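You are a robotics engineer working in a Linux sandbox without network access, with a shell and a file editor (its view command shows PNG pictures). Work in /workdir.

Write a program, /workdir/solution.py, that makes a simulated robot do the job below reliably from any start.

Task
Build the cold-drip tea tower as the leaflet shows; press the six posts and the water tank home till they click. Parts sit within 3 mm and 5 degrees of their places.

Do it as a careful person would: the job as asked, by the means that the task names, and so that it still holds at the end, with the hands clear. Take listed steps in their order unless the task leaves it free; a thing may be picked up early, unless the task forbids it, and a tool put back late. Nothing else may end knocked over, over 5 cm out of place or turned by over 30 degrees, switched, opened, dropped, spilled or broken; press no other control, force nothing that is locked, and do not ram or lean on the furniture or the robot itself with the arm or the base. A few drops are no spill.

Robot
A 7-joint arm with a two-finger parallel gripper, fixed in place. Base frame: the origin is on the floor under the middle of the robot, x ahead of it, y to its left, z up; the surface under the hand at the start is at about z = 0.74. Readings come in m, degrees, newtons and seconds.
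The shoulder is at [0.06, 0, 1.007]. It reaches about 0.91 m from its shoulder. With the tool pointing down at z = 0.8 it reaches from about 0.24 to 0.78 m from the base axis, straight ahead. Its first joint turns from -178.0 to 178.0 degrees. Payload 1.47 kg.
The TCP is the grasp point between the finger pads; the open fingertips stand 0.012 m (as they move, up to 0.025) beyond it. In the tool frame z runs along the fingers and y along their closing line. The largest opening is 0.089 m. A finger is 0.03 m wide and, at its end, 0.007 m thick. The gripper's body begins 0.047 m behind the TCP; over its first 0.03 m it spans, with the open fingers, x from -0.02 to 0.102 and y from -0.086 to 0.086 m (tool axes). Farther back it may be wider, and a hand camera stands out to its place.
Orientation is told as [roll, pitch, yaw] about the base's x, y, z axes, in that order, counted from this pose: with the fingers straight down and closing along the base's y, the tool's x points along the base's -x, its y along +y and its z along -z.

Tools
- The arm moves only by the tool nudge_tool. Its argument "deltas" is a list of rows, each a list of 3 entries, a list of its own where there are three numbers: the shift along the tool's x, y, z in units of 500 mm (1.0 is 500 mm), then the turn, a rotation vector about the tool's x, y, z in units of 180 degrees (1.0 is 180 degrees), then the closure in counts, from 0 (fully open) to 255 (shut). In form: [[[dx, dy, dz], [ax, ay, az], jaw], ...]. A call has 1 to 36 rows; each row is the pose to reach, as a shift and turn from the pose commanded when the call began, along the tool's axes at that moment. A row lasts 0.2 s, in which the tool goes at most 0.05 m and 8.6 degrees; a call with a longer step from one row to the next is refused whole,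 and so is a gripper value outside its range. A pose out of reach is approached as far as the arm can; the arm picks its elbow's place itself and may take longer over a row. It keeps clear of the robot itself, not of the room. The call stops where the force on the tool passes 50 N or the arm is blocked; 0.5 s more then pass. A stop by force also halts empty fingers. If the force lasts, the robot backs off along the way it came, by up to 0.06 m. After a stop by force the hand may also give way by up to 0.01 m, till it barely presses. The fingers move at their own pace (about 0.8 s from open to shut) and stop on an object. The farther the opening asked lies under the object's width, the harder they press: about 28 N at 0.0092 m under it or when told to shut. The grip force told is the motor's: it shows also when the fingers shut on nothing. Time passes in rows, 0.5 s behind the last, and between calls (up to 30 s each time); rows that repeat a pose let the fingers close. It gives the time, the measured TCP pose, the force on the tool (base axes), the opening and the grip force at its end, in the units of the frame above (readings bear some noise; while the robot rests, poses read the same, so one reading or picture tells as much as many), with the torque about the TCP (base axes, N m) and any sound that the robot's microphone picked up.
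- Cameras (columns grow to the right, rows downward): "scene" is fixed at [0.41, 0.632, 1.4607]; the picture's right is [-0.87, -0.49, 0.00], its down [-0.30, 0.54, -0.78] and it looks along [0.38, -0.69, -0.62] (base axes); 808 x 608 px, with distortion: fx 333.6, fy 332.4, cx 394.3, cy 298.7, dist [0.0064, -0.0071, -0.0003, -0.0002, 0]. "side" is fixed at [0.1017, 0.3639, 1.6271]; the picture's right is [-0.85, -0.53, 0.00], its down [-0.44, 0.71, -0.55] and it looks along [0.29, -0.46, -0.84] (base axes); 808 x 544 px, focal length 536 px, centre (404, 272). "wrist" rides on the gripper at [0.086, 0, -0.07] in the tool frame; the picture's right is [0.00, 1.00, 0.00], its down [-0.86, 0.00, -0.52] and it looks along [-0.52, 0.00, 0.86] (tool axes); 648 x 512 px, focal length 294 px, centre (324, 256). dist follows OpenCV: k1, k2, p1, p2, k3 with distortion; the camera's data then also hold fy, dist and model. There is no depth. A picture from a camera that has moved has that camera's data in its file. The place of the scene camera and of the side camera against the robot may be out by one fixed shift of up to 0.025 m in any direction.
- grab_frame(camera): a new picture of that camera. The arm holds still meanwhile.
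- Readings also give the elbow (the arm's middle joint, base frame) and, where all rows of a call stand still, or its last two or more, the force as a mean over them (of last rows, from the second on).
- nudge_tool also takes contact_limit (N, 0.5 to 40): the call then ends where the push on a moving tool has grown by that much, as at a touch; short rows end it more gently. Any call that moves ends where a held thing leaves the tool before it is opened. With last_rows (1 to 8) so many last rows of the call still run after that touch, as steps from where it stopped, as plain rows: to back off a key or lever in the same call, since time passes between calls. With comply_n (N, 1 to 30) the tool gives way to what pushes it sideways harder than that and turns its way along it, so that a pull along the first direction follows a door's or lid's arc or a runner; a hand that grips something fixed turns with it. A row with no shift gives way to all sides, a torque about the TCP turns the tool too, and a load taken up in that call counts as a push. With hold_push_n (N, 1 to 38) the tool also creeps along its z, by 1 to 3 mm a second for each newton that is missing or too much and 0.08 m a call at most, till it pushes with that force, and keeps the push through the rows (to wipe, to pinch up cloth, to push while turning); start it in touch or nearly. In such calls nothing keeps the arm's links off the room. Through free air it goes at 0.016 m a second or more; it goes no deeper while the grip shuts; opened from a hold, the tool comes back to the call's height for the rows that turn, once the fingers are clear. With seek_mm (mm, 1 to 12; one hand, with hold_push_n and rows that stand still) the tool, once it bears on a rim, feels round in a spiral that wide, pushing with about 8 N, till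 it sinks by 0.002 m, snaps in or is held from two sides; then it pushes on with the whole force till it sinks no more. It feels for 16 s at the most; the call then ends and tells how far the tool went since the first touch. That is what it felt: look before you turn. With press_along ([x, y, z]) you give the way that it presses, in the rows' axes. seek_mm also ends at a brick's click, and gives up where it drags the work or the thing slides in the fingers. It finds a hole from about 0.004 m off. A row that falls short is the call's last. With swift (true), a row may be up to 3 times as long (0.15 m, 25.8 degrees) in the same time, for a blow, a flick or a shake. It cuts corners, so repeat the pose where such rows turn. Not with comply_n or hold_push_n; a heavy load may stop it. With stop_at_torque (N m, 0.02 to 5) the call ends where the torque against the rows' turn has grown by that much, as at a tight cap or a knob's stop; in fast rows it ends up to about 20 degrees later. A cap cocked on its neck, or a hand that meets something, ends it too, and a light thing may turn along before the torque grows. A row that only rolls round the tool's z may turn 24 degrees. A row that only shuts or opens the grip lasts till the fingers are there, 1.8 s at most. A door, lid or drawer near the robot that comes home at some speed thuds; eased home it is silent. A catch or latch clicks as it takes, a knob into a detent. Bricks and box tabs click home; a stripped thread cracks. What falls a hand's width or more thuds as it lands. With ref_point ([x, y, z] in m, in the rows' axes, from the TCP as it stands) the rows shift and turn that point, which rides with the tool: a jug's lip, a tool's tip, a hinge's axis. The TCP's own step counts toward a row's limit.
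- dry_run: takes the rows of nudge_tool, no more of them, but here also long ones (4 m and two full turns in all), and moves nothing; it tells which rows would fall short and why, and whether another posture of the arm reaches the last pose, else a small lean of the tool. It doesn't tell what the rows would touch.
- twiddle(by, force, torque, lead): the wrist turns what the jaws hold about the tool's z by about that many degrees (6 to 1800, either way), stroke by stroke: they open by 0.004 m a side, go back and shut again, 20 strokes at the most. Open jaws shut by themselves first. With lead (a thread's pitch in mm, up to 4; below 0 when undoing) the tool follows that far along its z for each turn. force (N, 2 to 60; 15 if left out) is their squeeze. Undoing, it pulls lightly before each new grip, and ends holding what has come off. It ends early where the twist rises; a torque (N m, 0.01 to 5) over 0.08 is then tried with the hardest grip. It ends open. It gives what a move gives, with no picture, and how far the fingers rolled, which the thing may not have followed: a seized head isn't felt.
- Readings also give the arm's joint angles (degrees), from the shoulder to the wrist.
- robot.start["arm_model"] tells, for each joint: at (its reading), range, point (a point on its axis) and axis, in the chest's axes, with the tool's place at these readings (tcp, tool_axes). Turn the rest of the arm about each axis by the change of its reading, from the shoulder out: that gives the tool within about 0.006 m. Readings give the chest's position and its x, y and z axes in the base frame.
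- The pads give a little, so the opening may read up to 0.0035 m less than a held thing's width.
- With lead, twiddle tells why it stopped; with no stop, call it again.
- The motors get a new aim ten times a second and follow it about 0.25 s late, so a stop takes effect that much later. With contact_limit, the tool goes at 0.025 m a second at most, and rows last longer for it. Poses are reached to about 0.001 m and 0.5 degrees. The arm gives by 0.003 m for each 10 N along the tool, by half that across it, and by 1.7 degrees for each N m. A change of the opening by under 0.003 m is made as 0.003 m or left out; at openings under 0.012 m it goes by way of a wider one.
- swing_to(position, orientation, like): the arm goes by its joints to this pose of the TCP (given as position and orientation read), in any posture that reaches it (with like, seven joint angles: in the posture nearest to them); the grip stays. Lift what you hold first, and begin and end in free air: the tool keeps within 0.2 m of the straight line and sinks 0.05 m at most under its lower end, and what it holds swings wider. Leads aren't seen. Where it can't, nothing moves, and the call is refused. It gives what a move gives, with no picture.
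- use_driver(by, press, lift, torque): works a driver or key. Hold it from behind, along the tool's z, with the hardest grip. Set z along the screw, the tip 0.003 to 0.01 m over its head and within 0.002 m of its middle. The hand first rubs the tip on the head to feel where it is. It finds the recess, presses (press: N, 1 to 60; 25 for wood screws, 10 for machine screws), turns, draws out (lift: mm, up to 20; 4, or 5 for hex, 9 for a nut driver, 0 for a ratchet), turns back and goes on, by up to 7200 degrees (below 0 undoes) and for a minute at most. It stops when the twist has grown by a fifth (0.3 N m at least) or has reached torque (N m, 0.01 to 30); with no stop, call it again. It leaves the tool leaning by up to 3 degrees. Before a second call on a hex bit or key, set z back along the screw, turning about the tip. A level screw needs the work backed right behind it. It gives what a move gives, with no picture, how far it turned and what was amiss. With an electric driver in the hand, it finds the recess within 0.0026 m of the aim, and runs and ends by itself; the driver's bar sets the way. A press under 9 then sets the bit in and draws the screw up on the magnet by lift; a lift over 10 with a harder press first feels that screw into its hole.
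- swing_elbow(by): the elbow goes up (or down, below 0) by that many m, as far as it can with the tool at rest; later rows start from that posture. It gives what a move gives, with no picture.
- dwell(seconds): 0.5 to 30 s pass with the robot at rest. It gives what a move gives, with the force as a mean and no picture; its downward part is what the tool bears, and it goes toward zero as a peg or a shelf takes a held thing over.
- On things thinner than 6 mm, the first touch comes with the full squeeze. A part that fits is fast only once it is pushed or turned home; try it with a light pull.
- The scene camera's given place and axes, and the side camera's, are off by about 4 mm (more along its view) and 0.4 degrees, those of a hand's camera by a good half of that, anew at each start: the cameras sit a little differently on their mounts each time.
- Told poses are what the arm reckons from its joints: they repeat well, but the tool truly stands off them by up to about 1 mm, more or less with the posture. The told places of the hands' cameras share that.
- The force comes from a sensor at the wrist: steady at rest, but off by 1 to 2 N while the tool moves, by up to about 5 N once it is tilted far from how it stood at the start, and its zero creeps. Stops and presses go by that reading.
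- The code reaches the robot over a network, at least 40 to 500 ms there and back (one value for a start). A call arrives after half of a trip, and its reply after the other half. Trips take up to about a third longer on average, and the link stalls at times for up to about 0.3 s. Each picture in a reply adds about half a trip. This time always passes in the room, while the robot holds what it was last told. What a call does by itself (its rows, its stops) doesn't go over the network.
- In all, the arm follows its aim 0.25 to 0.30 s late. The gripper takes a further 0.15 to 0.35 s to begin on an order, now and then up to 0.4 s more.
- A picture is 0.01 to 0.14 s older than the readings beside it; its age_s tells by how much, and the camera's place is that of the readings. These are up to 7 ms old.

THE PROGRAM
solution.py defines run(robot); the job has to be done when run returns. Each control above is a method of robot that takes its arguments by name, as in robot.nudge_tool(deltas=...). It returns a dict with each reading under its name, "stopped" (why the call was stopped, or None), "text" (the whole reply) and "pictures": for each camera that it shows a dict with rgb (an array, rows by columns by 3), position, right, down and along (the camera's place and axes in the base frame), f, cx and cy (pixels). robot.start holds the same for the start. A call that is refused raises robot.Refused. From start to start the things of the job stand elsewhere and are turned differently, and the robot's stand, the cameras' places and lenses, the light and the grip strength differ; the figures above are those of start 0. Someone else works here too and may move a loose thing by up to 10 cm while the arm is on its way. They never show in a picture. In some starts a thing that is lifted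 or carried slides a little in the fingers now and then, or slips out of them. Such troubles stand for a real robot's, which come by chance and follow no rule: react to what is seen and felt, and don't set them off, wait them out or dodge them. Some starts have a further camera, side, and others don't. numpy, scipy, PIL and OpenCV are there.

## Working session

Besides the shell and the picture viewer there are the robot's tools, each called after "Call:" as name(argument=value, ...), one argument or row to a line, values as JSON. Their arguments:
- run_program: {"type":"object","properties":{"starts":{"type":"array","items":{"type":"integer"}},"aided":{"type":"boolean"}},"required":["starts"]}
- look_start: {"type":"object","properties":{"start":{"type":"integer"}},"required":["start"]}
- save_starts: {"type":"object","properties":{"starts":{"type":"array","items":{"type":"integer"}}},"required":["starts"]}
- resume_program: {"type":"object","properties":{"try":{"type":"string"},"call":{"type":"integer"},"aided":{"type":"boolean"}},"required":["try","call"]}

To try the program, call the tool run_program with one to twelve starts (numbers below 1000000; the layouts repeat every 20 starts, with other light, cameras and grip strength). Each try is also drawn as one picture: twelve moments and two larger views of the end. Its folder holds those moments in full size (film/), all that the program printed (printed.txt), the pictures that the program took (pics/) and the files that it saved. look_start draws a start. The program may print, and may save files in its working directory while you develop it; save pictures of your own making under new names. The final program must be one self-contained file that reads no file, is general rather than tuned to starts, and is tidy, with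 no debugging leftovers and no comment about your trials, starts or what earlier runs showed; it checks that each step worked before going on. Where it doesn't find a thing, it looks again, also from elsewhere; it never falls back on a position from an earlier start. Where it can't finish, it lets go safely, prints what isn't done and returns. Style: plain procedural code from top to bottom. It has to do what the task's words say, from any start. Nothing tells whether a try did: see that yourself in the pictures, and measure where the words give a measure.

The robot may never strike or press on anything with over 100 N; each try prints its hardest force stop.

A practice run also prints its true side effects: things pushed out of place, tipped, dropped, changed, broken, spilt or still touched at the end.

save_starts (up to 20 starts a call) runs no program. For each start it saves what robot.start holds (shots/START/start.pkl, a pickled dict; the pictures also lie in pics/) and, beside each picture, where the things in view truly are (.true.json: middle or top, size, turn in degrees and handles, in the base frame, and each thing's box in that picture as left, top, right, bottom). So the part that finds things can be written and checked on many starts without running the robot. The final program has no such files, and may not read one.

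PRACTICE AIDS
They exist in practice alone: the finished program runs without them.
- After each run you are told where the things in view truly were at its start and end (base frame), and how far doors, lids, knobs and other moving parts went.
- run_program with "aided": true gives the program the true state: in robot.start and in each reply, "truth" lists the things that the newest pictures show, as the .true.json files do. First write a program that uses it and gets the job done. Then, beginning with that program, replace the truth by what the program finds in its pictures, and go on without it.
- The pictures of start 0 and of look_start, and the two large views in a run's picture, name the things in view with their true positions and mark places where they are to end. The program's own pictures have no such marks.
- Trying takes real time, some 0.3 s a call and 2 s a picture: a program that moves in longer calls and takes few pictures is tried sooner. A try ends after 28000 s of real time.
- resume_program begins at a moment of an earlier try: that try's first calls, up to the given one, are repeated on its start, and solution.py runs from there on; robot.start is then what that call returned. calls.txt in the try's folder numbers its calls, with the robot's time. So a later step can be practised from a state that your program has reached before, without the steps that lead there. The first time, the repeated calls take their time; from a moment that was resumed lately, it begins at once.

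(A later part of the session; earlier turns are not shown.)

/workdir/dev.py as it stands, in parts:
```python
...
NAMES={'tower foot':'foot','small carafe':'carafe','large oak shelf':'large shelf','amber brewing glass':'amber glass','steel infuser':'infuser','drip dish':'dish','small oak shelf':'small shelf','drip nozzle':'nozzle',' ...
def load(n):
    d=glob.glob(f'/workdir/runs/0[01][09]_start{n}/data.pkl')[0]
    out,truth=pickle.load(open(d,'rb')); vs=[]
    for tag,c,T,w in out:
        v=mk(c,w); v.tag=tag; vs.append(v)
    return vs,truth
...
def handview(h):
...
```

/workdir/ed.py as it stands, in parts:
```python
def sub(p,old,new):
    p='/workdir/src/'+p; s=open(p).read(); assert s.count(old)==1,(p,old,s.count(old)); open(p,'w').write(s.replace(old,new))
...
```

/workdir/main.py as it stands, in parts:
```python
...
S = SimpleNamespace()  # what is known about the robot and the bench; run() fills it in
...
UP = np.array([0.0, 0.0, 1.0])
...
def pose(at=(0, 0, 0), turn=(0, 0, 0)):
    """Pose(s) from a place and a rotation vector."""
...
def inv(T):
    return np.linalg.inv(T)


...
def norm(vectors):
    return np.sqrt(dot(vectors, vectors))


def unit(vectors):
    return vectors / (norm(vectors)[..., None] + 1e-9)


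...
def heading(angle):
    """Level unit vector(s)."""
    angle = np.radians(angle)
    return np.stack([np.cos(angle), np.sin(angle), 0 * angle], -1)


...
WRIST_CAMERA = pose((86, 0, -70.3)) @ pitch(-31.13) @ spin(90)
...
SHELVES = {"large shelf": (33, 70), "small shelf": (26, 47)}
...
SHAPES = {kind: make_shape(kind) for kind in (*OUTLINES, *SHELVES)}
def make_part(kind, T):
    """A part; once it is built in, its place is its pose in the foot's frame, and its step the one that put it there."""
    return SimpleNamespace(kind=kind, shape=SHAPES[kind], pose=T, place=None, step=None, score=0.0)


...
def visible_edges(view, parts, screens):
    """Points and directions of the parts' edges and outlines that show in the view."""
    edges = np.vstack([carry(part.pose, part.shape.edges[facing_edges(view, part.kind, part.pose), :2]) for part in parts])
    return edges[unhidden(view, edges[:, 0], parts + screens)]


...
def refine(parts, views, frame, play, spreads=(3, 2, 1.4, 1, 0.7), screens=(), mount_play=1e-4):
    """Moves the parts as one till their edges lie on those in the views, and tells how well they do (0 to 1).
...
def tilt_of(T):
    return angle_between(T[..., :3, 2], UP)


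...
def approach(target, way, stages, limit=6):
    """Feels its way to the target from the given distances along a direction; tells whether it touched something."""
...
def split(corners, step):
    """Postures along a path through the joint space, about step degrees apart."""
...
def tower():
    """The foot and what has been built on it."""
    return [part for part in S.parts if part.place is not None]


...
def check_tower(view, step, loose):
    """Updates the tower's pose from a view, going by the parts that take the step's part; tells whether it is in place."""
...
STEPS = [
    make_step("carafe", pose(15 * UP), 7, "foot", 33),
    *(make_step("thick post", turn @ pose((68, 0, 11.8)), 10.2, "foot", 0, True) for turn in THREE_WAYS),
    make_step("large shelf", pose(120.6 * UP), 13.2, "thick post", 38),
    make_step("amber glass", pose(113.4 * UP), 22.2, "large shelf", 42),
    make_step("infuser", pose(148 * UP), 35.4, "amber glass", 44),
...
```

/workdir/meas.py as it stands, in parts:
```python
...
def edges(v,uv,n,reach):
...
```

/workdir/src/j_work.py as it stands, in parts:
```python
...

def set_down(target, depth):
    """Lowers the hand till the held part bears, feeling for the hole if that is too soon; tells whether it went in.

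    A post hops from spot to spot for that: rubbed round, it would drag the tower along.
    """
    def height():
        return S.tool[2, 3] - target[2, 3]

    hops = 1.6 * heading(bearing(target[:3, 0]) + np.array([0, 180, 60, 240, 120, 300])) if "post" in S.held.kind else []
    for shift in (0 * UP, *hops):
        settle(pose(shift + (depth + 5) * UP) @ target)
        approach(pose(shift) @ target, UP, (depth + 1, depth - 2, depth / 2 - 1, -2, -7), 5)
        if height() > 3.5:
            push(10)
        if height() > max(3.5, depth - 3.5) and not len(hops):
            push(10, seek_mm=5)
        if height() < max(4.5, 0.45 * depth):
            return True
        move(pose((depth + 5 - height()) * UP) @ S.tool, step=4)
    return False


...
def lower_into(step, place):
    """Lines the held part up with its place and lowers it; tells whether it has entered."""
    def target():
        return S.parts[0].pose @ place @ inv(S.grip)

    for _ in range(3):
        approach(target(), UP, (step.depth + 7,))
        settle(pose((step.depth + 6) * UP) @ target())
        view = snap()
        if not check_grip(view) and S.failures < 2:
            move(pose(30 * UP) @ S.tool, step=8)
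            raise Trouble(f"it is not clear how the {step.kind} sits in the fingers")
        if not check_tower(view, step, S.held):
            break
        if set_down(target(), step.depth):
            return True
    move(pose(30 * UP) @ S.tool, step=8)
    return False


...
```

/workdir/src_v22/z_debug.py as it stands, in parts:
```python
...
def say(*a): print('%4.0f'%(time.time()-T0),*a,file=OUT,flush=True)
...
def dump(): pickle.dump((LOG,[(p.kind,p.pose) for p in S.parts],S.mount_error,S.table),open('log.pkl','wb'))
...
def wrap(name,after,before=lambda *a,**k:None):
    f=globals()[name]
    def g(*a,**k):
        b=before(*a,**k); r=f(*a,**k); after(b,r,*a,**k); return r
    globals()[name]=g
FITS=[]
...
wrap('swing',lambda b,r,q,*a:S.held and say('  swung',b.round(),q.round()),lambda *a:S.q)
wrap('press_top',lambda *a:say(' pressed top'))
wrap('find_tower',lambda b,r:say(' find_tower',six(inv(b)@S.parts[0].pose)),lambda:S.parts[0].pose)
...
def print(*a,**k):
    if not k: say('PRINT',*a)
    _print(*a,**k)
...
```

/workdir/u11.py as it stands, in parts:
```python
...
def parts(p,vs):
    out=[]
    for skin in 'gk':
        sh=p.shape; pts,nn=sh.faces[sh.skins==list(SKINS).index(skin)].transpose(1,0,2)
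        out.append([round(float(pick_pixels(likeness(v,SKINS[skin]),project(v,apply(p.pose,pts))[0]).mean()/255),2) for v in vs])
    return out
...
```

View /workdir/runs/022_start121/film.png

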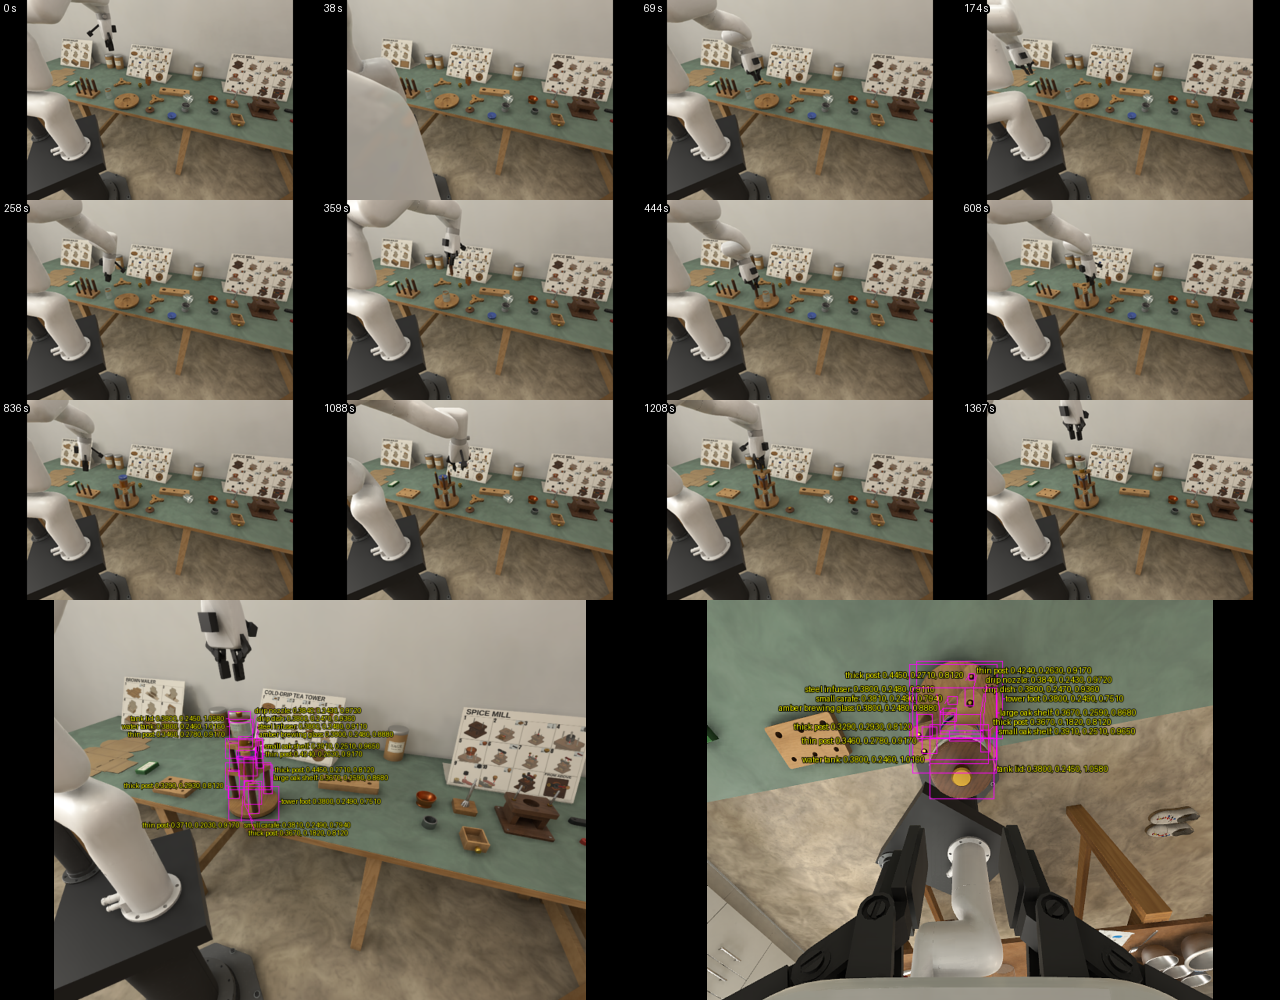

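```bash
cd /workdir; export OMP_NUM_THREADS=1 OPENBLAS_NUM_THREADS=1; cat > u27.py <<'EOF'
from dev import *
def axis(t):
    k=NAMES[t['name']]; c=1000*np.array(t['centre'])
    if k in SHELVES:
        e=SHAPES[k].edges[:,0]; off=(e[:,0].min()+e[:,0].max())/2
        return (c-off*heading(t['yaw']+90))[:2]
    if k=='nozzle': return (c-6.05*heading(t['yaw']-90))[:2]
    return c[:2]
order=['carafe','thick post','large shelf','amber glass','infuser','dish','thin post','small shelf','nozzle','tank','lid']
print(' '*14,*['%-11s'%k for k in order]); R=[]
for d in sorted(sum([glob.glob('runs/'+a+'*') for a in sys.argv[1:]],[])):
    try: L=pickle.load(open(d+'/log.pkl','rb'))
    except Exception: continue
    tr=L[0][-1][5]
    if not tr: continue
    tr=[t for t in tr if t['name'] in NAMES]
    g=lambda k:[axis(t) for t in tr if NAMES[t['name']]==k]
    if not g('foot') or not g('lid') or norm(g('lid')[0]-g('foot')[0])>10: continue
    o=np.array([np.mean(g(k),0)-g('foot')[0] if g(k) else (np.nan,np.nan) for k in order]); R.append(o)
    print('%-14s'%d[5:],*['%4.1f %4.1f  '%tuple(x) for x in o],'| max %.1f'%np.nanmax(norm(o)))
R=np.array(R); print('rms'.ljust(14),*['%4.1f       '%x for x in np.sqrt(np.nanmean(norm(R)**2,0))])
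print('>3'.ljust(14),*['%4d       '%x for x in (norm(R)>3).sum(0)],len(R))
EOF
python u27.py 015 018 019 02
```

```text
               carafe      thick post  large shelf amber glass infuser     dish        thin post   small shelf nozzle      tank        lid        
015_start63     0.0 -1.0   -0.3  0.3   -1.1 -0.6    0.0 -1.0    0.0 -1.0    0.0 -2.0   -0.3 -0.7   -1.0 -0.7   -2.0 -1.4   -2.0 -2.0   -1.0 -2.0   | max 2.8
015_start65     0.0  0.0   -0.3 -0.3   -0.7  0.8    0.0  1.0   -1.0  1.0   -2.0  2.0   -0.3  0.3   -0.1  0.8    0.2  1.3    0.0  1.0   -1.0  1.0   | max 2.8
015_start72     0.0  0.0   -0.3 -0.7    0.0 -0.2    1.0  1.0    1.0  1.0    1.0  2.0    0.3 -0.3    0.8 -0.7    0.3  0.3    0.0  0.0    1.0  1.0   | max 2.2
015_start74     0.0  1.0    0.3  0.3    0.4  1.0    0.0  1.0   -1.0  1.0   -1.0  2.0    0.3  1.0    0.2  0.8   -0.0  1.5    0.0  1.0    0.0  2.0   | max 2.2
015_start77     1.0  1.0    0.7  0.3    0.2  1.0    0.0  2.0   -1.0  3.0   -1.0  3.0    0.0  1.3   -0.1  1.6    0.6  1.8    0.0  2.0    0.0  3.0   | max 3.2
018_start80     1.0 -1.0    0.3 -0.3    1.0 -0.1    1.0  0.0    2.0  1.0    2.0  0.0    1.0  0.0    1.2 -0.3    2.2 -0.4    2.0 -1.0    2.0  0.0   | max 2.2
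018_start82     1.0 -1.0    0.0 -0.3   -0.2 -1.2    0.0 -2.0    0.0 -2.0    0.0 -2.0    0.3 -1.0    0.3 -1.7    0.8 -2.0    0.0 -3.0    1.0 -3.0   | max 3.2
018_start90     0.0 -1.0   -0.3 -0.7    0.2 -0.8    1.0 -1.0    2.0 -1.0    2.0 -1.0    0.7 -0.3    0.9 -1.4    1.3 -0.7    1.0 -1.0    2.0 -2.0   | max 2.8
018_start91     1.0  0.0    0.3  0.3    1.1  1.1    1.0  0.0    1.0  1.0    2.0  1.0    1.0  0.7    1.6  1.7    1.9  1.6    2.0  2.0    2.0  3.0   | max 3.6
018_start93     0.0  0.0   -0.3  0.3   -0.7  0.6   -1.0  0.0   -2.0  0.0   -2.0  0.0   -0.7  0.0   -1.6  0.2   -2.6 -0.9   -2.0  0.0   -2.0  0.0   | max 2.7
018_start95     0.0  1.0    0.0  0.3    0.3  0.9    0.0  2.0    0.0  2.0    1.0  3.0    0.3  1.0    0.5  1.6   -0.2  3.1    0.0  3.0    0.0  3.0   | max 3.2
020_start104    0.0  1.0   -0.3  0.0   -0.6 -0.3   -1.0  0.0   -1.0  1.0   -1.0  1.0   -0.7  0.0   -0.8  0.6   -2.6  0.4   -2.0  0.0   -2.0  1.0   | max 2.6
020_start70     0.0  1.0    0.3  0.0    0.4 -0.0    0.0  0.0    0.0 -1.0    0.0 -1.0    0.7  0.3    1.0  0.8    1.9 -1.0    2.0  0.0    2.0 -1.0   | max 2.2
020_start72     0.0  0.0    0.3 -0.7    0.2  0.4    0.0  1.0    1.0  2.0    1.0  2.0    0.3  0.7    0.4  1.2   -0.1  1.6    0.0  2.0    0.0  2.0   | max 2.2
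020_start80     0.0 -1.0   -0.3  0.0   -0.4 -0.3    0.0  1.0    0.0  0.0    0.0  0.0   -1.0  0.0   -0.2 -0.4   -0.2 -0.9    0.0 -1.0    0.0 -1.0   | max 1.0
020_start91     1.0  0.0    0.0  0.3    0.5  1.0    0.0  0.0   -1.0  1.0   -1.0  0.0    0.0  1.3    1.1  1.0    0.8  1.6    1.0  2.0    1.0  2.0   | max 2.2
020_start93    -1.0  0.0   -0.3  0.0   -0.8 -0.7   -2.0 -1.0   -2.0 -1.0   98.0 80.0   -1.0  0.0   -2.2 -0.2   -2.3 -1.0   -2.0  0.0   -3.0  0.0   | max 126.5
021_start106    0.0  0.0    0.3 -0.3   -0.0  0.4   -1.0  1.0    0.0  1.0    0.0  1.0    0.3  0.3   -0.4  0.9   -0.4  0.7    0.0  1.0    0.0  1.0   | max 1.4
021_start108    0.0  1.0    0.7 -0.3    0.4  0.8    0.0  1.0   -1.0  1.0   -1.0  1.0    0.7  0.3    0.7  0.2    0.6  0.2    1.0  1.0    1.0  1.0   | max 1.4
021_start109    0.0 -1.0    0.0  0.0   -0.1 -1.0   -1.0 -1.0    0.0 -2.0   -1.0 -1.0   -0.7 -0.7   -0.8  0.2   -1.4  0.1   -2.0  0.0   -2.0  0.0   | max 2.0
021_start116    1.0  0.0   -0.3 -0.3    0.9 -0.9    0.0 -1.0    0.0 -2.0   -1.0 -2.0    0.3 -0.7    0.6 -1.1    1.0 -1.4    0.0 -1.0    0.0 -2.0   | max 2.2
022_start121    1.0  0.0    0.3 -0.3    0.2 -1.5    0.0 -1.0    0.0 -1.0    0.0 -2.0    0.3 -1.0   -0.1 -1.8   -0.7 -2.2    0.0 -3.0    0.0 -4.0   | max 4.0
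022_start122   -1.0  0.0    0.0 -0.3   -0.2 -1.2   -1.0 -1.0   -2.0 -1.0   -3.0 -1.0   -0.7 -1.0   -0.7 -1.7   -0.9 -2.0   -1.0 -3.0   -1.0 -3.0   | max 3.2
022_start123    0.0  0.0   -0.3  0.0    0.7  0.2    1.0  0.0    2.0  1.0    2.0  1.0    0.7  0.0    1.2 -0.8    1.0 -0.6    1.0  0.0    1.0  0.0   | max 2.2
022_start125    1.0  0.0   -0.3  0.3    0.0  0.7    1.0  1.0    2.0  1.0    2.0  0.0    0.3  0.7    1.2  0.4    1.4  1.1    2.0  1.0    2.0  2.0   | max 2.8
022_start127    1.0  0.0    0.0 -0.3    0.0  0.2    0.0  1.0    0.0  1.0   -1.0  2.0    0.0  0.7   -0.2  0.7   -0.4  0.8   -1.0  1.0   -1.0  2.0   | max 2.2
022_start134    1.0  0.0    0.7  0.3    0.7 -0.2    1.0  0.0    2.0 -1.0    1.0 -1.0    0.7  0.3    1.2  0.8    2.0  0.7    2.0  1.0    2.0  2.0   | max 2.8
rms             0.9         0.5         1.0         1.3         1.8        24.4         0.9         1.4         1.9         2.0         2.4       
>3                0           0           0           0           1           4           0           0           1           1           4        27
```

```bash
cd /workdir; export OMP_NUM_THREADS=1 OPENBLAS_NUM_THREADS=1; cat > u28.py <<'EOF'
from dev import *
exec(open('u27.py').read().split("order=")[0].split('\n',1)[1])
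base={s.kind:s.base for s in STEPS}; R={}
for d in sorted(sum([glob.glob('runs/'+a+'*') for a in sys.argv[1:]],[])):
    try: L=pickle.load(open(d+'/log.pkl','rb'))
    except Exception: continue
    V=L[0]
    for n in range(1,len(V)-1):
        if V[n][4] and not V[n+1][4] and V[n+1][5]:
            kind=V[n][4][0]
            if 'post' in kind: continue
            tr=[t for t in V[n+1][5] if t['name'] in NAMES]
            g=lambda k:[axis(t) for t in tr if NAMES[t['name']]==k]
            if not g(kind) or not g(base[kind]): continue
            o=g(kind)[0]-np.mean(g(base[kind]),0)
            if norm(o)>3.5: continue
            c=V[n][0]; told=pose(1000*np.array(c['position'])); told[:3,:3]=np.transpose([c[k] for k in('right','down','along')]); T=told@inv(WRIST_CAMERA)
            y=unit(T[:2,1]); x=np.array([y[1],-y[0]]); x*=np.sign(x@(told[:2,3]-g(kind)[0]))
            R.setdefault(kind,[]).append((o@x,o@y,180-tilt_of(T),d[5:]))
for k,r in R.items():
    a=np.array([x[:3] for x in r]); print('%-12s n %d mean'%(k,len(a)),a.mean(0),'sd',a.std(0))
by={}
for k,r in R.items():
    for x in r: by.setdefault(x[3],[]).append(x[:2])
for k,r in by.items(): print(k,np.mean(r,0),len(r))
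EOF
python u28.py 015 018 019 02
```

```text
carafe       n 33 mean [ 0.52 -0.15 10.23] sd [ 0.52  0.66 17.25]
large shelf  n 31 mean [-0.15  0.14  1.37] sd [0.63 0.48 2.88]
amber glass  n 30 mean [ 0.35  0.03 22.9 ] sd [ 0.5   0.67 27.19]
infuser      n 30 mean [ 0.1  -0.19  8.1 ] sd [ 0.53  0.58 13.59]
dish         n 30 mean [-0.23  0.13  0.24] sd [0.58 0.68 0.12]
small shelf  n 29 mean [ 0.08 -0.01  1.29] sd [0.53 0.6  2.9 ]
nozzle       n 29 mean [ 0.19 -0.05 17.11] sd [ 0.61  0.58 27.22]
tank         n 27 mean [-0.21 -0.07 41.75] sd [ 0.48  0.51 27.39]
lid          n 27 mean [ 0.1  -0.13  2.95] sd [0.53 0.63 7.03]
015_start63 [0.19 0.39] 9
015_start65 [-0.23 -0.16] 9
015_start70 [0.28 0.91] 2
015_start72 [-0.06 -0.25] 9
015_start74 [ 0.23 -0.23] 9
015_start77 [ 0.29 -0.24] 9
018_start80 [ 0.48 -0.03] 9
018_start82 [0.16 0.24] 9
018_start90 [0.17 0.52] 9
018_start91 [ 0.49 -0.28] 9
018_start93 [-0.17  0.1 ] 9
018_start95 [ 0.49 -0.18] 9
019_start84 [ 0.05 -0.44] 7
019_start86 [ 0.92 -0.39] 1
019_start96 [ 0.92 -0.4 ] 1
020_start104 [ 0.29 -0.2 ] 9
020_start70 [-0.16  0.13] 9
020_start72 [-0.22 -0.42] 9
020_start80 [0.28 0.11] 9
020_start91 [ 0.24 -0.32] 9
020_start93 [0.04 0.04] 9
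021_start106 [-0.02 -0.19] 9
021_start108 [ 0.16 -0.27] 9
021_start109 [-0.24 -0.27] 9
021_start115 [ 0.09 -0.01] 7
021_start116 [0.15 0.15] 9
021_start93 [ 0.06 -0.36] 5
022_start121 [-0.23  0.61] 9
022_start122 [-0.43  0.26] 9
022_start123 [0.18 0.01] 9
022_start125 [0.25 0.04] 9
022_start127 [-0.19 -0.09] 9
022_start134 [ 0.13 -0.07] 9
```

```bash
cd /workdir; export OMP_NUM_THREADS=1 OPENBLAS_NUM_THREADS=1; cat > u29.py <<'EOF'
from dev import *
exec(open('u27.py').read().split("order=")[0].split('\n',1)[1])
base={s.kind:s.base for s in STEPS}; out=[]
for d in sorted(sum([glob.glob('runs/'+a+'*') for a in sys.argv[1:]],[])):
    try: L=pickle.load(open(d+'/log.pkl','rb'))
    except Exception: continue
    V=L[0]; foot0=next((v[3][0][1] for v in V if v[3]),None)
    for n in range(1,len(V)-1):
        if V[n][4] and not V[n+1][4] and V[n+1][5]:
            kind=V[n][4][0]
            if 'post' in kind or kind=='carafe': continue
            tr=[t for t in V[n][5] if t['name'] in NAMES]; tr2=[t for t in V[n+1][5] if t['name'] in NAMES]
            g=lambda k,tr=tr:[axis(t) for t in tr if NAMES[t['name']]==k]
            if not g(kind,tr2) or not g(base[kind]) or not g('foot') or norm(g(kind,tr2)[0]-g('foot')[0])>6: continue
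            c,png,w,st,held,_=V[n]
            out.append(dict(run=d[5:],n=n,c=c,png=png,w=w,st=st,kind=kind,grip=held[1],mount=L[2],table=L[3],foot0=foot0,off=np.mean(g(base[kind]),0)-np.mean([g('foot')[0]]+([np.mean(g('thick post'),0)] if len(g('thick post'))==3 else []),0)))
pickle.dump(out,open('lean.pkl','wb')); print(len(out))
EOF
python u29.py 015 018 019 02; cat > u30.py <<'EOF'
from dev import *
H=pickle.load(open('lean.pkl','rb')); R={}
for h in H:
    v,p=handview(h); step=next(s for s in STEPS if s.kind==p.kind)
    if not check_tower(v,step,p): continue
    top=S.parts[0].pose
    low=[make_part(q.kind,q.pose) for q in tower() if q.kind in('foot','thick post')]
    screens=[q for q in tower() if q.kind not in('foot','thick post')]+[p]
    n=len(visible_edges(v,low,screens))
    fit=refine(low,[v],top,(1.5,1.5,.1,.01,.01,.3),(2,1.4,1,.7),screens)
    R.setdefault(p.kind,[]).append((*h['off'],*(top-low[0].pose)[:2,3],*(top-h['foot0'])[:2,3],fit,n))
for k,r in R.items():
    a=np.array(r); rms=lambda x:np.sqrt((x**2).mean()); ok=norm(a[:,4:6])<5
    print('%-12s n %d true rms %.2f  B err %.2f max %.1f  A err %.2f (%d)  AB %.2f fit %.2f min %.2f edges %d min %d'%(k,len(a),rms(a[:,:2]),rms(a[:,2:4]-a[:,:2]),norm(a[:,2:4]-a[:,:2]).max(),rms((a[:,4:6]-a[:,:2])[ok]),ok.sum(),rms((a[:,4:6]/2+a[:,2:4]/2-a[:,:2])[ok]),a[:,6].mean(),a[:,6].min(),a[:,7].mean(),a[:,7].min()),'slope %.2f'%((a[:,2:4]*a[:,:2]).sum()/(a[:,2:4]**2).sum()))
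EOF
python u30.py
```

```text
233
large shelf  n 31 true rms 0.18  B err 0.24 max 0.6  A err 0.72 (30)  AB 0.44 fit 0.64 min 0.54 edges 221 min 116 slope -0.33
amber glass  n 30 true rms 0.59  B err 0.50 max 1.6  A err 0.73 (29)  AB 0.51 fit 0.65 min 0.53 edges 158 min 23 slope 0.76
infuser      n 30 true rms 0.94  B err 0.41 max 0.9  A err 0.69 (29)  AB 0.47 fit 0.70 min 0.52 edges 165 min 20 slope 1.09
dish         n 30 true rms 1.21  B err 0.37 max 1.0  A err 0.72 (29)  AB 0.49 fit 0.71 min 0.59 edges 174 min 154 slope 1.08
small shelf  n 29 true rms 0.53  B err 0.47 max 1.0  A err 1.05 (27)  AB 0.67 fit 0.65 min 0.51 edges 252 min 154 slope 0.64
nozzle       n 29 true rms 0.89  B err 0.49 max 1.5  A err 1.02 (27)  AB 0.60 fit 0.62 min 0.00 edges 129 min 0 slope 1.18
tank         n 27 true rms 1.24  B err 1.05 max 3.2  A err 1.03 (26)  AB 0.82 fit 0.44 min 0.00 edges 56 min 0 slope 0.98
lid          n 27 true rms 1.40  B err 0.49 max 1.4  A err 1.02 (26)  AB 0.64 fit 0.75 min 0.58 edges 138 min 90 slope 1.22
```

```bash
cd /workdir; export OMP_NUM_THREADS=1 OPENBLAS_NUM_THREADS=1; cat > e2.py <<'EOF'
from ed import *
open('src/h_locate.py','a').write('''

def towards_axis(view, loose):
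    """A shift within a joint's play from where a part is taken up towards the foot's axis, so that plays do not add up."""
    lower = [part for part in tower() if part.kind in ("foot", "thick post")]
    copies = [make_part(part.kind, part.pose) for part in lower]
    screens = [part for part in tower() if part.kind not in ("foot", "thick post")] + [loose]
    fit = refine(copies, [view], lower[0].pose, (1.5, 1.5, 0.01, 0.01, 0.01, 0.3), (2, 1.4, 1, 0.7), screens)
    off = (copies[0].pose - lower[0].pose)[:3, 3]
    return unit(off) * min(norm(off), 0.8) * (fit > 0.45)
''')
sub('j_work.py','def set_down(target, depth):','def set_down(target, depth, inside=0 * UP):')
sub('j_work.py','''    A post hops from spot to spot for that: rubbed round, it would drag the tower along.
''','''    A post hops from spot to spot for that: rubbed round, it would drag the tower along.
    Half way in, the part is shifted by the given amount.
''')
sub('j_work.py','''        approach(pose(shift) @ target, UP, (depth + 1, depth - 2, depth / 2 - 1, -2, -7), 5)
''','''        if not approach(pose(shift) @ target, UP, (depth + 1, depth - 2, depth / 2 - 1), 5):
            approach(pose(shift + inside) @ target, UP, (depth / 2 - 2, -2, -7), 5)
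''')
sub('j_work.py','''        if set_down(target(), step.depth):''','''        if set_down(target(), step.depth, 0 * UP if step.clicks else towards_axis(view, S.held)):''')
sub('z_debug.py',"wrap('press_top'","wrap('towards_axis',lambda b,r,*a:say(' to axis fit %.2f'%FITS[-1],r))\nwrap('press_top'")
EOF
python e2.py; sh build.sh src/z_debug.py; grep -n "SLIP\|PRINT\|REFUSED\|blocked\|pressed top\|find_tower\|seek_mm" runs/022_*/log.txt | cut -c1-220
```

```text
runs/022_start121/log.txt:280:1581 PRINT The tower is built.
runs/022_start122/log.txt:288:1709 PRINT Trying again: the lid is no longer where it was.
runs/022_start122/log.txt:307:1779 PRINT The tower is built.
runs/022_start123/log.txt:114:1034 PRINT Trying again: the amber glass is no longer where it was.
runs/022_start123/log.txt:295:2040 PRINT The tower is built.
runs/022_start125/log.txt:141:1002 SLIP dish at [ 446.6 -392.   859.8] low 111 from [ 446.  -392.3  740.2] foot [500.6  46. ]
runs/022_start125/log.txt:142:1005 PRINT Trying again: the dish slipped out of the fingers.
runs/022_start125/log.txt:232:1385 SLIP small shelf at [ 424.1 -206.3  765.6] low 18 from [ 423.9 -206.5  740.4] foot [500.1  47. ]
runs/022_start125/log.txt:233:1388 PRINT Trying again: the small shelf slipped out of the fingers.
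runs/022_start125/log.txt:243:1418 SLIP small shelf at [ 437.5 -212.6  885.6] low 138 from [ 423.5 -205.8  740.2] foot [500.1  47. ]
runs/022_start125/log.txt:244:1420 PRINT Trying again: the small shelf slipped out of the fingers.
runs/022_start125/log.txt:288:1648    REFUSED swing_to it found no way there; nothing moved [-42.  23.  -1. 109. -97. -29.  -9.] [-10.   6.  -0. 113. -64.  23. -47.] [ 690. -140. 1070.]
runs/022_start125/log.txt:322:1784 PRINT The tower is built.
runs/022_start127/log.txt:261:1482    REFUSED swing_to it found no way there; nothing moved [-54.  10.  -1. 136. -75. -14. -15.] [-23.   2.   1. 124. -51.  31. -53.] [ 560. -260.  980.]
runs/022_start127/log.txt:297:1621 PRINT The tower is built.
runs/022_start134/log.txt:257:1588    REFUSED swing_to it found no way there; nothing moved [-19.  13.   6. 143. -58. -44.  23.] [ 15.   6.   2. 124. -45.  15. -33.] [630. 170. 970.]
runs/022_start134/log.txt:291:1734 PRINT The tower is built.
```

Call:
run_program(
  starts=[137,138,139,141,142,135],
  aided=true,
)

```text
start 137: the program ran to its end; ended at 1344 s after 841 calls; force stops 0; side effects: none; picture: runs/023_start137/film.png
truly, at the start (base frame, m): tower foot middle [0.461, 0.28, 0.751], turned 134.0 degrees; small carafe middle [0.29, 0.667, 0.779], turned -176.0 degrees; large oak shelf middle [0.437, 0.601, 0.747], turned 32.0 degrees; amber brewing glass middle [0.612, 0.545, 0.775], turned -158.0 degrees; steel infuser middle [0.746, 0.064, 0.763], turned -13.0 degrees; drip dish middle [0.65, 0.029, 0.748], turned -91.0 degrees; small oak shelf middle [0.647, 0.223, 0.747], turned -49.0 degrees; drip nozzle middle [0.537, 0.44, 0.761], turned 100.0 degrees; tank lid middle [0.542, 0.101, 0.753], turned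 72.0 degrees; thick post middle [0.299, 0.521, 0.808], turned -44.0 degrees; thick post middle [0.337, 0.485, 0.808], turned -44.0 degrees; thick post middle [0.374, 0.449, 0.808], turned -44.0 degrees; thin post middle [0.26, 0.48, 0.8], turned -44.0 degrees; thin post middle [0.298, 0.445, 0.8], turned -44.0 degrees; thin post middle [0.336, 0.409, 0.8], turned -44.0 degrees; water tank middle [0.714, 0.152, 0.77], turned 39.0 degrees
truly, at the end (base frame, m): tower foot middle [0.461, 0.281, 0.751], turned 134.0 degrees; small carafe middle [0.462, 0.281, 0.794], turned 180.0 degrees; large oak shelf middle [0.457, 0.298, 0.868], turned 14.0 degrees; amber brewing glass middle [0.462, 0.281, 0.888], turned -115.0 degrees; steel infuser middle [0.462, 0.282, 0.911], turned 62.0 degrees; drip dish middle [0.462, 0.282, 0.936], turned -77.0 degrees; small oak shelf middle [0.459, 0.292, 0.965], turned 14.0 degrees; drip nozzle middle [0.465, 0.285, 0.972], turned 135.0 degrees; tank lid middle [0.461, 0.281, 1.058], turned 85.0 degrees; thick post middle [0.445, 0.347, 0.812], turned -75.0 degrees; thick post middle [0.526, 0.262, 0.812], turned -91.0 degrees; thick post middle [0.412, 0.234, 0.812], turned -134.0 degrees; thin post middle [0.451, 0.326, 0.917], turned -75.0 degrees; thin post middle [0.506, 0.268, 0.917], turned -119.0 degrees; thin post middle [0.428, 0.249, 0.917], turned 46.0 degrees; water tank middle [0.461, 0.281, 1.016], turned 142.0 degrees
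The tower is built.
real time 1655

start 138: the program ran to its end; ended at 1358 s after 926 calls; force stops 0; side effects: none; picture: runs/023_start138/film.png
truly, at the start (base frame, m): tower foot middle [0.414, 0.418, 0.751], turned 59.0 degrees; small carafe middle [0.238, 0.357, 0.779], turned -104.0 degrees; large oak shelf middle [0.243, 0.634, 0.747], turned 18.0 degrees; amber brewing glass middle [0.53, 0.516, 0.775], turned -28.0 degrees; steel infuser middle [0.687, 0.127, 0.763], turned -65.0 degrees; drip dish middle [0.424, 0.144, 0.748], turned -45.0 degrees; small oak shelf middle [0.536, 0.248, 0.747], turned 59.0 degrees; drip nozzle middle [0.675, 0.404, 0.761], turned 141.0 degrees; tank lid middle [0.349, 0.237, 0.753], turned 58.0 degrees; thick post middle [0.102, 0.551, 0.808], turned -41.0 degrees; thick post middle [0.141, 0.517, 0.808], turned -41.0 degrees; thick post middle [0.18, 0.482, 0.808], turned -41.0 degrees; thin post middle [0.065, 0.509, 0.8], turned -41.0 degrees; thin post middle [0.104, 0.475, 0.8], turned -41.0 degrees; thin post middle [0.143, 0.44, 0.8], turned -41.0 degrees; water tank middle [0.59, 0.06, 0.769], turned -152.0 degrees
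truly, at the end (base frame, m): tower foot middle [0.414, 0.418, 0.751], turned 59.0 degrees; small carafe middle [0.414, 0.418, 0.794], turned -135.0 degrees; large oak shelf middle [0.43, 0.427, 0.868], turned -61.0 degrees; amber brewing glass middle [0.415, 0.418, 0.888], turned -74.0 degrees; steel infuser middle [0.415, 0.418, 0.911], turned -34.0 degrees; drip dish middle [0.414, 0.417, 0.936], turned -31.0 degrees; small oak shelf middle [0.415, 0.407, 0.965], turned 179.0 degrees; drip nozzle middle [0.42, 0.415, 0.972], turned 60.0 degrees; tank lid middle [0.414, 0.418, 1.058], turned 72.0 degrees; thick post middle [0.413, 0.35, 0.812], turned 3.0 degrees; thick post middle [0.355, 0.453, 0.812], turned -42.0 degrees; thick post middle [0.473, 0.451, 0.812], turned -42.0 degrees; thin post middle [0.414, 0.372, 0.917], turned 138.0 degrees; thin post middle [0.375, 0.442, 0.917], turned -26.0 degrees; thin post middle [0.455, 0.44, 0.917], turned -144.0 degrees; water tank middle [0.415, 0.418, 1.016], turned 150.0 degrees
The tower is built.
real time 1746

start 139: the program ran to its end; ended at 1437 s after 935 calls; force stops 0; side effects: none; picture: runs/023_start139/film.png
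truly, at the start (base frame, m): tower foot middle [0.465, 0.421, 0.751], turned -49.0 degrees; small carafe middle [0.285, 0.275, 0.779], turned -150.0 degrees; large oak shelf middle [0.355, 0.684, 0.747], turned 34.0 degrees; amber brewing glass middle [0.607, 0.338, 0.775], turned -66.0 degrees; steel infuser middle [0.632, -0.102, 0.763], turned -171.0 degrees; drip dish middle [0.544, 0.125, 0.748], turned 136.0 degrees; small oak shelf middle [0.402, 0.184, 0.747], turned -118.0 degrees; drip nozzle middle [0.545, 0.25, 0.761], turned -57.0 degrees; tank lid middle [0.48, 0.024, 0.753], turned -168.0 degrees; thick post middle [0.144, 0.496, 0.808], turned -59.0 degrees; thick post middle [0.171, 0.452, 0.808], turned -59.0 degrees; thick post middle [0.198, 0.408, 0.808], turned -59.0 degrees; thin post middle [0.096, 0.467, 0.8], turned -59.0 degrees; thin post middle [0.123, 0.423, 0.8], turned -59.0 degrees; thin post middle [0.15, 0.378, 0.8], turned -59.0 degrees; water tank middle [0.592, -0.005, 0.769], turned -136.0 degrees
truly, at the end (base frame, m): tower foot middle [0.465, 0.421, 0.751], turned -49.0 degrees; small carafe middle [0.465, 0.422, 0.794], turned 159.0 degrees; large oak shelf middle [0.449, 0.426, 0.868], turned 72.0 degrees; amber brewing glass middle [0.466, 0.42, 0.888], turned -38.0 degrees; steel infuser middle [0.465, 0.42, 0.911], turned -100.0 degrees; drip dish middle [0.464, 0.42, 0.936], turned 147.0 degrees; small oak shelf middle [0.468, 0.409, 0.965], turned -168.0 degrees; drip nozzle middle [0.46, 0.416, 0.972], turned -49.0 degrees; tank lid middle [0.465, 0.421, 1.058], turned -157.0 degrees; thick post middle [0.516, 0.466, 0.812], turned -62.0 degrees; thick post middle [0.401, 0.443, 0.812], turned -122.0 degrees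; thick post middle [0.479, 0.354, 0.812], turned -13.0 degrees; thin post middle [0.475, 0.376, 0.917], turned 133.0 degrees; thin post middle [0.422, 0.435, 0.917], turned -17.0 degrees; thin post middle [0.5, 0.451, 0.917], turned 54.0 degrees; water tank middle [0.465, 0.42, 1.016], turned 158.0 degrees
Trying again: the thick post slipped out of the fingers.
The tower is built.
real time 1767

start 141: the program ran to its end; ended at 1253 s after 859 calls; force stops 0; side effects: none; picture: runs/023_start141/film.png
truly, at the start (base frame, m): tower foot middle [0.38, 0.249, 0.751], turned 49.0 degrees; small carafe middle [0.282, 0.365, 0.779], turned 160.0 degrees; large oak shelf middle [0.406, 0.536, 0.747], turned 112.0 degrees; amber brewing glass middle [0.618, 0.407, 0.775], turned 47.0 degrees; steel infuser middle [0.693, -0.012, 0.763], turned -101.0 degrees; drip dish middle [0.583, -0.024, 0.748], turned -51.0 degrees; small oak shelf middle [0.582, 0.17, 0.747], turned -125.0 degrees; drip nozzle middle [0.537, 0.385, 0.761], turned 21.0 degrees; tank lid middle [0.487, 0.091, 0.753], turned 1.0 degrees; thick post middle [0.126, 0.541, 0.808], turned -43.0 degrees; thick post middle [0.164, 0.505, 0.808], turned -43.0 degrees; thick post middle [0.202, 0.47, 0.808], turned -43.0 degrees; thin post middle [0.087, 0.5, 0.8], turned -43.0 degrees; thin post middle [0.125, 0.465, 0.8], turned -43.0 degrees; thin post middle [0.163, 0.429, 0.8], turned -43.0 degrees; water tank middle [0.769, 0.069, 0.769], turned -171.0 degrees
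truly, at the end (base frame, m): tower foot middle [0.38, 0.249, 0.751], turned 49.0 degrees; small carafe middle [0.381, 0.248, 0.794], turned 123.0 degrees; large oak shelf middle [0.368, 0.26, 0.868], turned 49.0 degrees; amber brewing glass middle [0.381, 0.247, 0.888], turned -9.0 degrees; steel infuser middle [0.381, 0.247, 0.911], turned -67.0 degrees; drip dish middle [0.381, 0.247, 0.936], turned -17.0 degrees; small oak shelf middle [0.392, 0.252, 0.965], turned -71.0 degrees; drip nozzle middle [0.385, 0.243, 0.972], turned 47.0 degrees; tank lid middle [0.38, 0.247, 1.058], turned 50.0 degrees; thick post middle [0.445, 0.271, 0.812], turned -160.0 degrees; thick post middle [0.329, 0.293, 0.812], turned -55.0 degrees; thick post middle [0.367, 0.182, 0.812], turned -9.0 degrees; thin post middle [0.372, 0.203, 0.917], turned 125.0 degrees; thin post middle [0.346, 0.278, 0.917], turned -39.0 degrees; thin post middle [0.424, 0.263, 0.917], turned -159.0 degrees; water tank middle [0.381, 0.247, 1.016], turned 79.0 degrees
The tower is built.
real time 1499

start 142: the program ran to its end; ended at 1659 s after 936 calls; force stops 0; side effects: none; picture: runs/023_start142/film.png
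truly, at the start (base frame, m): tower foot middle [0.472, -0.045, 0.751], turned 8.0 degrees; small carafe middle [0.287, 0.271, 0.779], turned 88.0 degrees; large oak shelf middle [0.555, 0.258, 0.747], turned -161.0 degrees; amber brewing glass middle [0.739, -0.332, 0.775], turned 64.0 degrees; steel infuser middle [0.482, -0.475, 0.763], turned -135.0 degrees; drip dish middle [0.376, -0.361, 0.748], turned 89.0 degrees; small oak shelf middle [0.441, -0.248, 0.747], turned 167.0 degrees; drip nozzle middle [0.662, -0.335, 0.761], turned 14.0 degrees; tank lid middle [0.302, -0.251, 0.753], turned -165.0 degrees; thick post middle [0.405, 0.302, 0.808], turned -90.0 degrees; thick post middle [0.405, 0.25, 0.808], turned -90.0 degrees; thick post middle [0.405, 0.198, 0.808], turned -90.0 degrees; thin post middle [0.349, 0.302, 0.8], turned -90.0 degrees; thin post middle [0.349, 0.25, 0.8], turned -90.0 degrees; thin post middle [0.349, 0.198, 0.8], turned -90.0 degrees; water tank middle [0.482, -0.276, 0.768], turned 64.0 degrees
truly, at the end (base frame, m): tower foot middle [0.472, -0.045, 0.751], turned 8.0 degrees; small carafe middle [0.472, -0.046, 0.794], turned -24.0 degrees; large oak shelf middle [0.458, -0.057, 0.868], turned 128.0 degrees; amber brewing glass middle [0.473, -0.047, 0.888], turned 165.0 degrees; steel infuser middle [0.472, -0.046, 0.911], turned -81.0 degrees; drip dish middle [0.472, -0.046, 0.936], turned 127.0 degrees; small oak shelf middle [0.463, -0.053, 0.965], turned 128.0 degrees; drip nozzle middle [0.473, -0.052, 0.972], turned 9.0 degrees; tank lid middle [0.473, -0.046, 1.058], turned -142.0 degrees; thick post middle [0.463, 0.022, 0.812], turned -97.0 degrees; thick post middle [0.535, -0.071, 0.812], turned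 -112.0 degrees; thick post middle [0.418, -0.087, 0.812], turned -157.0 degrees; thin post middle [0.515, -0.063, 0.917], turned -171.0 degrees; thin post middle [0.436, -0.074, 0.917], turned 37.0 degrees; thin post middle [0.466, 0.0, 0.917], turned -67.0 degrees; water tank middle [0.472, -0.047, 1.016], turned 39.0 degrees
The tower is built.
real time 1837

start 135: the program ran to its end; ended at 1461 s after 854 calls; force stops 0; side effects: none; picture: runs/023_start135/film.png
truly, at the start (base frame, m): tower foot middle [0.226, 0.36, 0.751], turned 147.0 degrees; small carafe middle [-0.093, 0.618, 0.779], turned 107.0 degrees; large oak shelf middle [0.279, 0.62, 0.747], turned 146.0 degrees; amber brewing glass middle [0.601, 0.085, 0.775], turned -141.0 degrees; steel infuser middle [0.689, 0.401, 0.763], turned -87.0 degrees; drip dish middle [0.541, -0.008, 0.748], turned -40.0 degrees; small oak shelf middle [0.486, 0.223, 0.747], turned 34.0 degrees; drip nozzle middle [0.463, 0.087, 0.761], turned -44.0 degrees; tank lid middle [0.323, 0.212, 0.753], turned -165.0 degrees; thick post middle [0.047, 0.599, 0.808], turned -44.0 degrees; thick post middle [0.084, 0.563, 0.808], turned -44.0 degrees; thick post middle [0.121, 0.526, 0.808], turned -44.0 degrees; thin post middle [0.008, 0.559, 0.8], turned -44.0 degrees; thin post middle [0.045, 0.523, 0.8], turned -44.0 degrees; thin post middle [0.082, 0.486, 0.8], turned -44.0 degrees; water tank middle [0.407, 0.313, 0.769], turned 144.0 degrees
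truly, at the end (base frame, m): tower foot middle [0.226, 0.36, 0.751], turned 147.0 degrees; small carafe middle [0.226, 0.361, 0.794], turned 134.0 degrees; large oak shelf middle [0.216, 0.346, 0.868], turned 147.0 degrees; amber brewing glass middle [0.225, 0.362, 0.888], turned -99.0 degrees; steel infuser middle [0.226, 0.362, 0.911], turned -39.0 degrees; drip dish middle [0.226, 0.362, 0.936], turned 21.0 degrees; small oak shelf middle [0.22, 0.372, 0.965], turned 27.0 degrees; drip nozzle middle [0.228, 0.356, 0.972], turned 28.0 degrees; tank lid middle [0.226, 0.361, 1.058], turned -153.0 degrees; thick post middle [0.195, 0.421, 0.812], turned -65.0 degrees; thick post middle [0.294, 0.356, 0.812], turned -78.0 degrees; thick post middle [0.188, 0.303, 0.812], turned -122.0 degrees; thin post middle [0.2, 0.322, 0.917], turned -153.0 degrees; thin post middle [0.271, 0.358, 0.917], turned -126.0 degrees; thin post middle [0.205, 0.402, 0.917], turned -48.0 degrees; water tank middle [0.226, 0.361, 1.016], turned -72.0 degrees
Trying again: the infuser is no longer where it was.
The tower is built.
real time 1755
```

```bash
cd /workdir; export OMP_NUM_THREADS=1 OPENBLAS_NUM_THREADS=1; cp -r src src_v23; python u27.py 023; grep -n "SLIP\|PRINT\|REFUSED\|blocked\|pressed top\|find_tower\|seek_mm" runs/023_*/log.txt | cut -c1-220; grep -h -A3 "to axis" runs/023_start141/log.txt | cut -c1-200
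```

```text
               carafe      thick post  large shelf amber glass infuser     dish        thin post   small shelf nozzle      tank        lid        
023_start135    0.0  1.0   -0.3  0.0   -0.4  0.7   -1.0  2.0    0.0  2.0    0.0  2.0   -0.7  0.7   -0.6  1.5   -0.8  1.3    0.0  1.0    0.0  1.0   | max 2.2
023_start137    1.0  0.0    0.0  0.0    0.2 -0.0    1.0  0.0    1.0  1.0    1.0  1.0    0.7  0.0    0.9 -0.4   -0.3 -0.3    0.0  0.0    0.0  0.0   | max 1.4
023_start138    0.0  0.0   -0.3  0.0    0.7  0.5    1.0  0.0    1.0  0.0    0.0 -1.0    0.7  0.0    1.2  0.8    0.8  0.0    1.0  0.0    0.0  0.0   | max 1.4
023_start139    0.0  1.0    0.3  0.0    0.7 -0.4    1.0 -1.0    0.0 -1.0   -1.0 -1.0    0.7 -0.3    0.5 -0.5   -0.4 -1.0    0.0 -1.0    0.0  0.0   | max 1.4
023_start141    1.0 -1.0    0.3 -0.3    1.2 -0.5    1.0 -2.0    1.0 -2.0    1.0 -2.0    0.7 -1.0    0.9 -0.8    0.6 -1.9    1.0 -2.0    0.0 -2.0   | max 2.2
023_start142    0.0 -1.0    0.0 -0.3   -0.2 -1.2    1.0 -2.0    0.0 -1.0    0.0 -1.0    0.3 -0.7    0.3 -0.7    0.1 -1.0    0.0 -2.0    1.0 -1.0   | max 2.2
rms             1.0         0.3         0.9         1.8         1.5         1.6         0.8         1.2         1.3         1.4         1.1       
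>3                0           0           0           0           0           0           0           0           0           0           0        6
runs/023_start135/log.txt:129: 903 PRINT Trying again: the infuser is no longer where it was.
runs/023_start135/log.txt:307:1755 PRINT The tower is built.
runs/023_start137/log.txt:297:1655 PRINT The tower is built.
runs/023_start138/log.txt:321:1746 PRINT The tower is built.
runs/023_start139/log.txt:35: 505 SLIP thick post at [332.9 468.  858.4] low 60 from [198.5 406.5 747.5] foot [464.9 419.8]
runs/023_start139/log.txt:36: 507 PRINT Trying again: the thick post slipped out of the fingers.
runs/023_start139/log.txt:93: 739    REFUSED swing_to it found no way there; nothing moved [ 28.  14.  -2. 100. -54.  -1.  41.] [ 11.   6.   1. 123. -83. -57.  52.] [ 470.  330. 1110.]
runs/023_start139/log.txt:298:1687  find_tower [ 0.4  0.2 -0.3 -0.  -0.  -0.1]
runs/023_start139/log.txt:319:1767 PRINT The tower is built.
runs/023_start141/log.txt:301:1499 PRINT The tower is built.
runs/023_start142/log.txt:329:1837 PRINT The tower is built.
 411  to axis fit 0.59 [-0.  -0.1  0. ]
 419   approach [8.  5.  2.5] False off [-0.1 -0.4  2.6] 0.2 F [0.2, -0.1, -1.0]
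 421    #167 nudge_tool stop: stopped in row 4: the force on the tool changed by as much as was asked; the commanded pose now lies on the ro | heard None F [-0.2, -0.2, 0.0] w 0.052 at [379. 247. 806.
 421   approach [ 1.5 -2.  -7. ] True off [-0.1  0.8  0.5] 0.5 F [-0.2, -0.2, 0.0]
--
 710  to axis fit 0.69 [ 0.1 -0.   0. ]
 721   approach [14.2 11.2  5.6] False off [-0.2  0.4  5.5] 0.1 F [-0.2, 0.3, -0.8]
 728    #366 nudge_tool stop: stopped in row 4: the force on the tool changed by as much as was asked; the commanded pose now lies on the ro | heard None F [-0.2, 0.6, 0.5] w 0.028 at [426. 264. 889.]
 728   approach [ 4.6 -2.  -7. ] True off [-0.2 -0.1 -0.6] 0.2 F [-0.2, 0.6, 0.5]
--
 784  to axis fit 0.54 [-0.5  0.7  0. ]
 795   approach [23.2 20.2 10.1] False off [0.  0.3 9.3] 0.2 F [-0.5, 0.1, -0.7]
 799    #417 nudge_tool stop: stopped in row 5: the force on the tool changed by as much as was asked; the commanded pose now lies on the ro | heard None F [-0.5, 0.3, 0.3] w 0.0515 at [380. 250. 921.
 799   approach [ 9.1 -2.  -7. ] True off [ 0.2  0.4 -0.2] 0.2 F [-0.5, 0.3, 0.3]
--
 850  to axis fit 0.75 [ 0.3 -0.3  0. ]
 858   approach [36.4 33.4 16.7] False off [ 0.3 -0.1 17. ] 0.2 F [-0.3, 0.0, -0.5]
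 864    #467 nudge_tool stop: stopped in row 3: the force on the tool changed by as much as was asked; the commanded pose now lies on the ro | heard None F [-0.5, -0.2, 0.1] w 0.0541 at [382. 248. 947
 864   approach [15.7 -2.  -7. ] True off [ 0.2  0.1 -0.5] 0.4 F [-0.5, -0.2, 0.1]
--
 920  to axis fit 0.71 [-0.3  0.7  0. ]
 930   approach [8.3 5.3 2.6] False off [0.6 0.2 2.7] 0.3 F [-0.1, 0.4, -0.8]
 939    #516 nudge_tool stop: stopped in row 4: the force on the tool changed by as much as was asked; the commanded pose now lies on the ro | heard None F [-0.7, -0.1, 0.2] w 0.0531 at [380. 247. 960
 939   approach [ 1.6 -2.  -7. ] True off [ 0.3  0.2 -0.3] 0.2 F [-0.7, -0.1, 0.2]
--
1243  to axis fit 0.66 [0.1 0.3 0. ]
1254   approach [14.2 11.2  5.6] False off [-0.3 -0.5  6.1] 0.4 F [-0.3, 0.7, -0.5]
1262    #710 nudge_tool stop: stopped in row 4: the force on the tool changed by as much as was asked; the commanded pose now lies on the ro | heard None F [-0.7, 0.0, 0.1] w 0.028 at [423. 263. 986.]
1262   approach [ 4.6 -2.  -7. ] True off [ 0.3  0.7 -0.4] 0.2 F [-0.7, 0.0, 0.1]
--
1322  to axis fit 0.72 [-0.8  0.1  0. ]
1331   approach [22.2 19.2  9.6] False off [ 0.2 -1.   9.3] 0.4 F [0.1, 0.1, -1.0]
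1340    #758 nudge_tool stop: stopped in row 3: the force on the tool changed by as much as was asked; the commanded pose now lies on the ro | heard None F [-0.5, 0.2, 0.7] w 0.0301 at [ 382.  246. 10
1340   approach [ 8.6 -2.  -7. ] True off [ 0.3 -0.4 -0.9] 0.5 F [-0.5, 0.2, 0.7]
--
1477  to axis fit 0.76 [-0.1  0.8  0. ]
1488   approach [8.1 5.1 2.5] False off [0.5 0.1 2.1] 0.3 F [-0.2, 0.4, -0.5]
1492    #854 nudge_tool stop: stopped in row 3: the force on the tool changed by as much as was asked; the commanded pose now lies on the ro | heard None F [-0.3, 0.0, 0.5] w 0.0176 at [ 380.  247. 10
1492   approach [ 1.5 -2.  -7. ] True off [-0.7  0.1  1.1] 0.2 F [-0.3, 0.0, 0.5]
```

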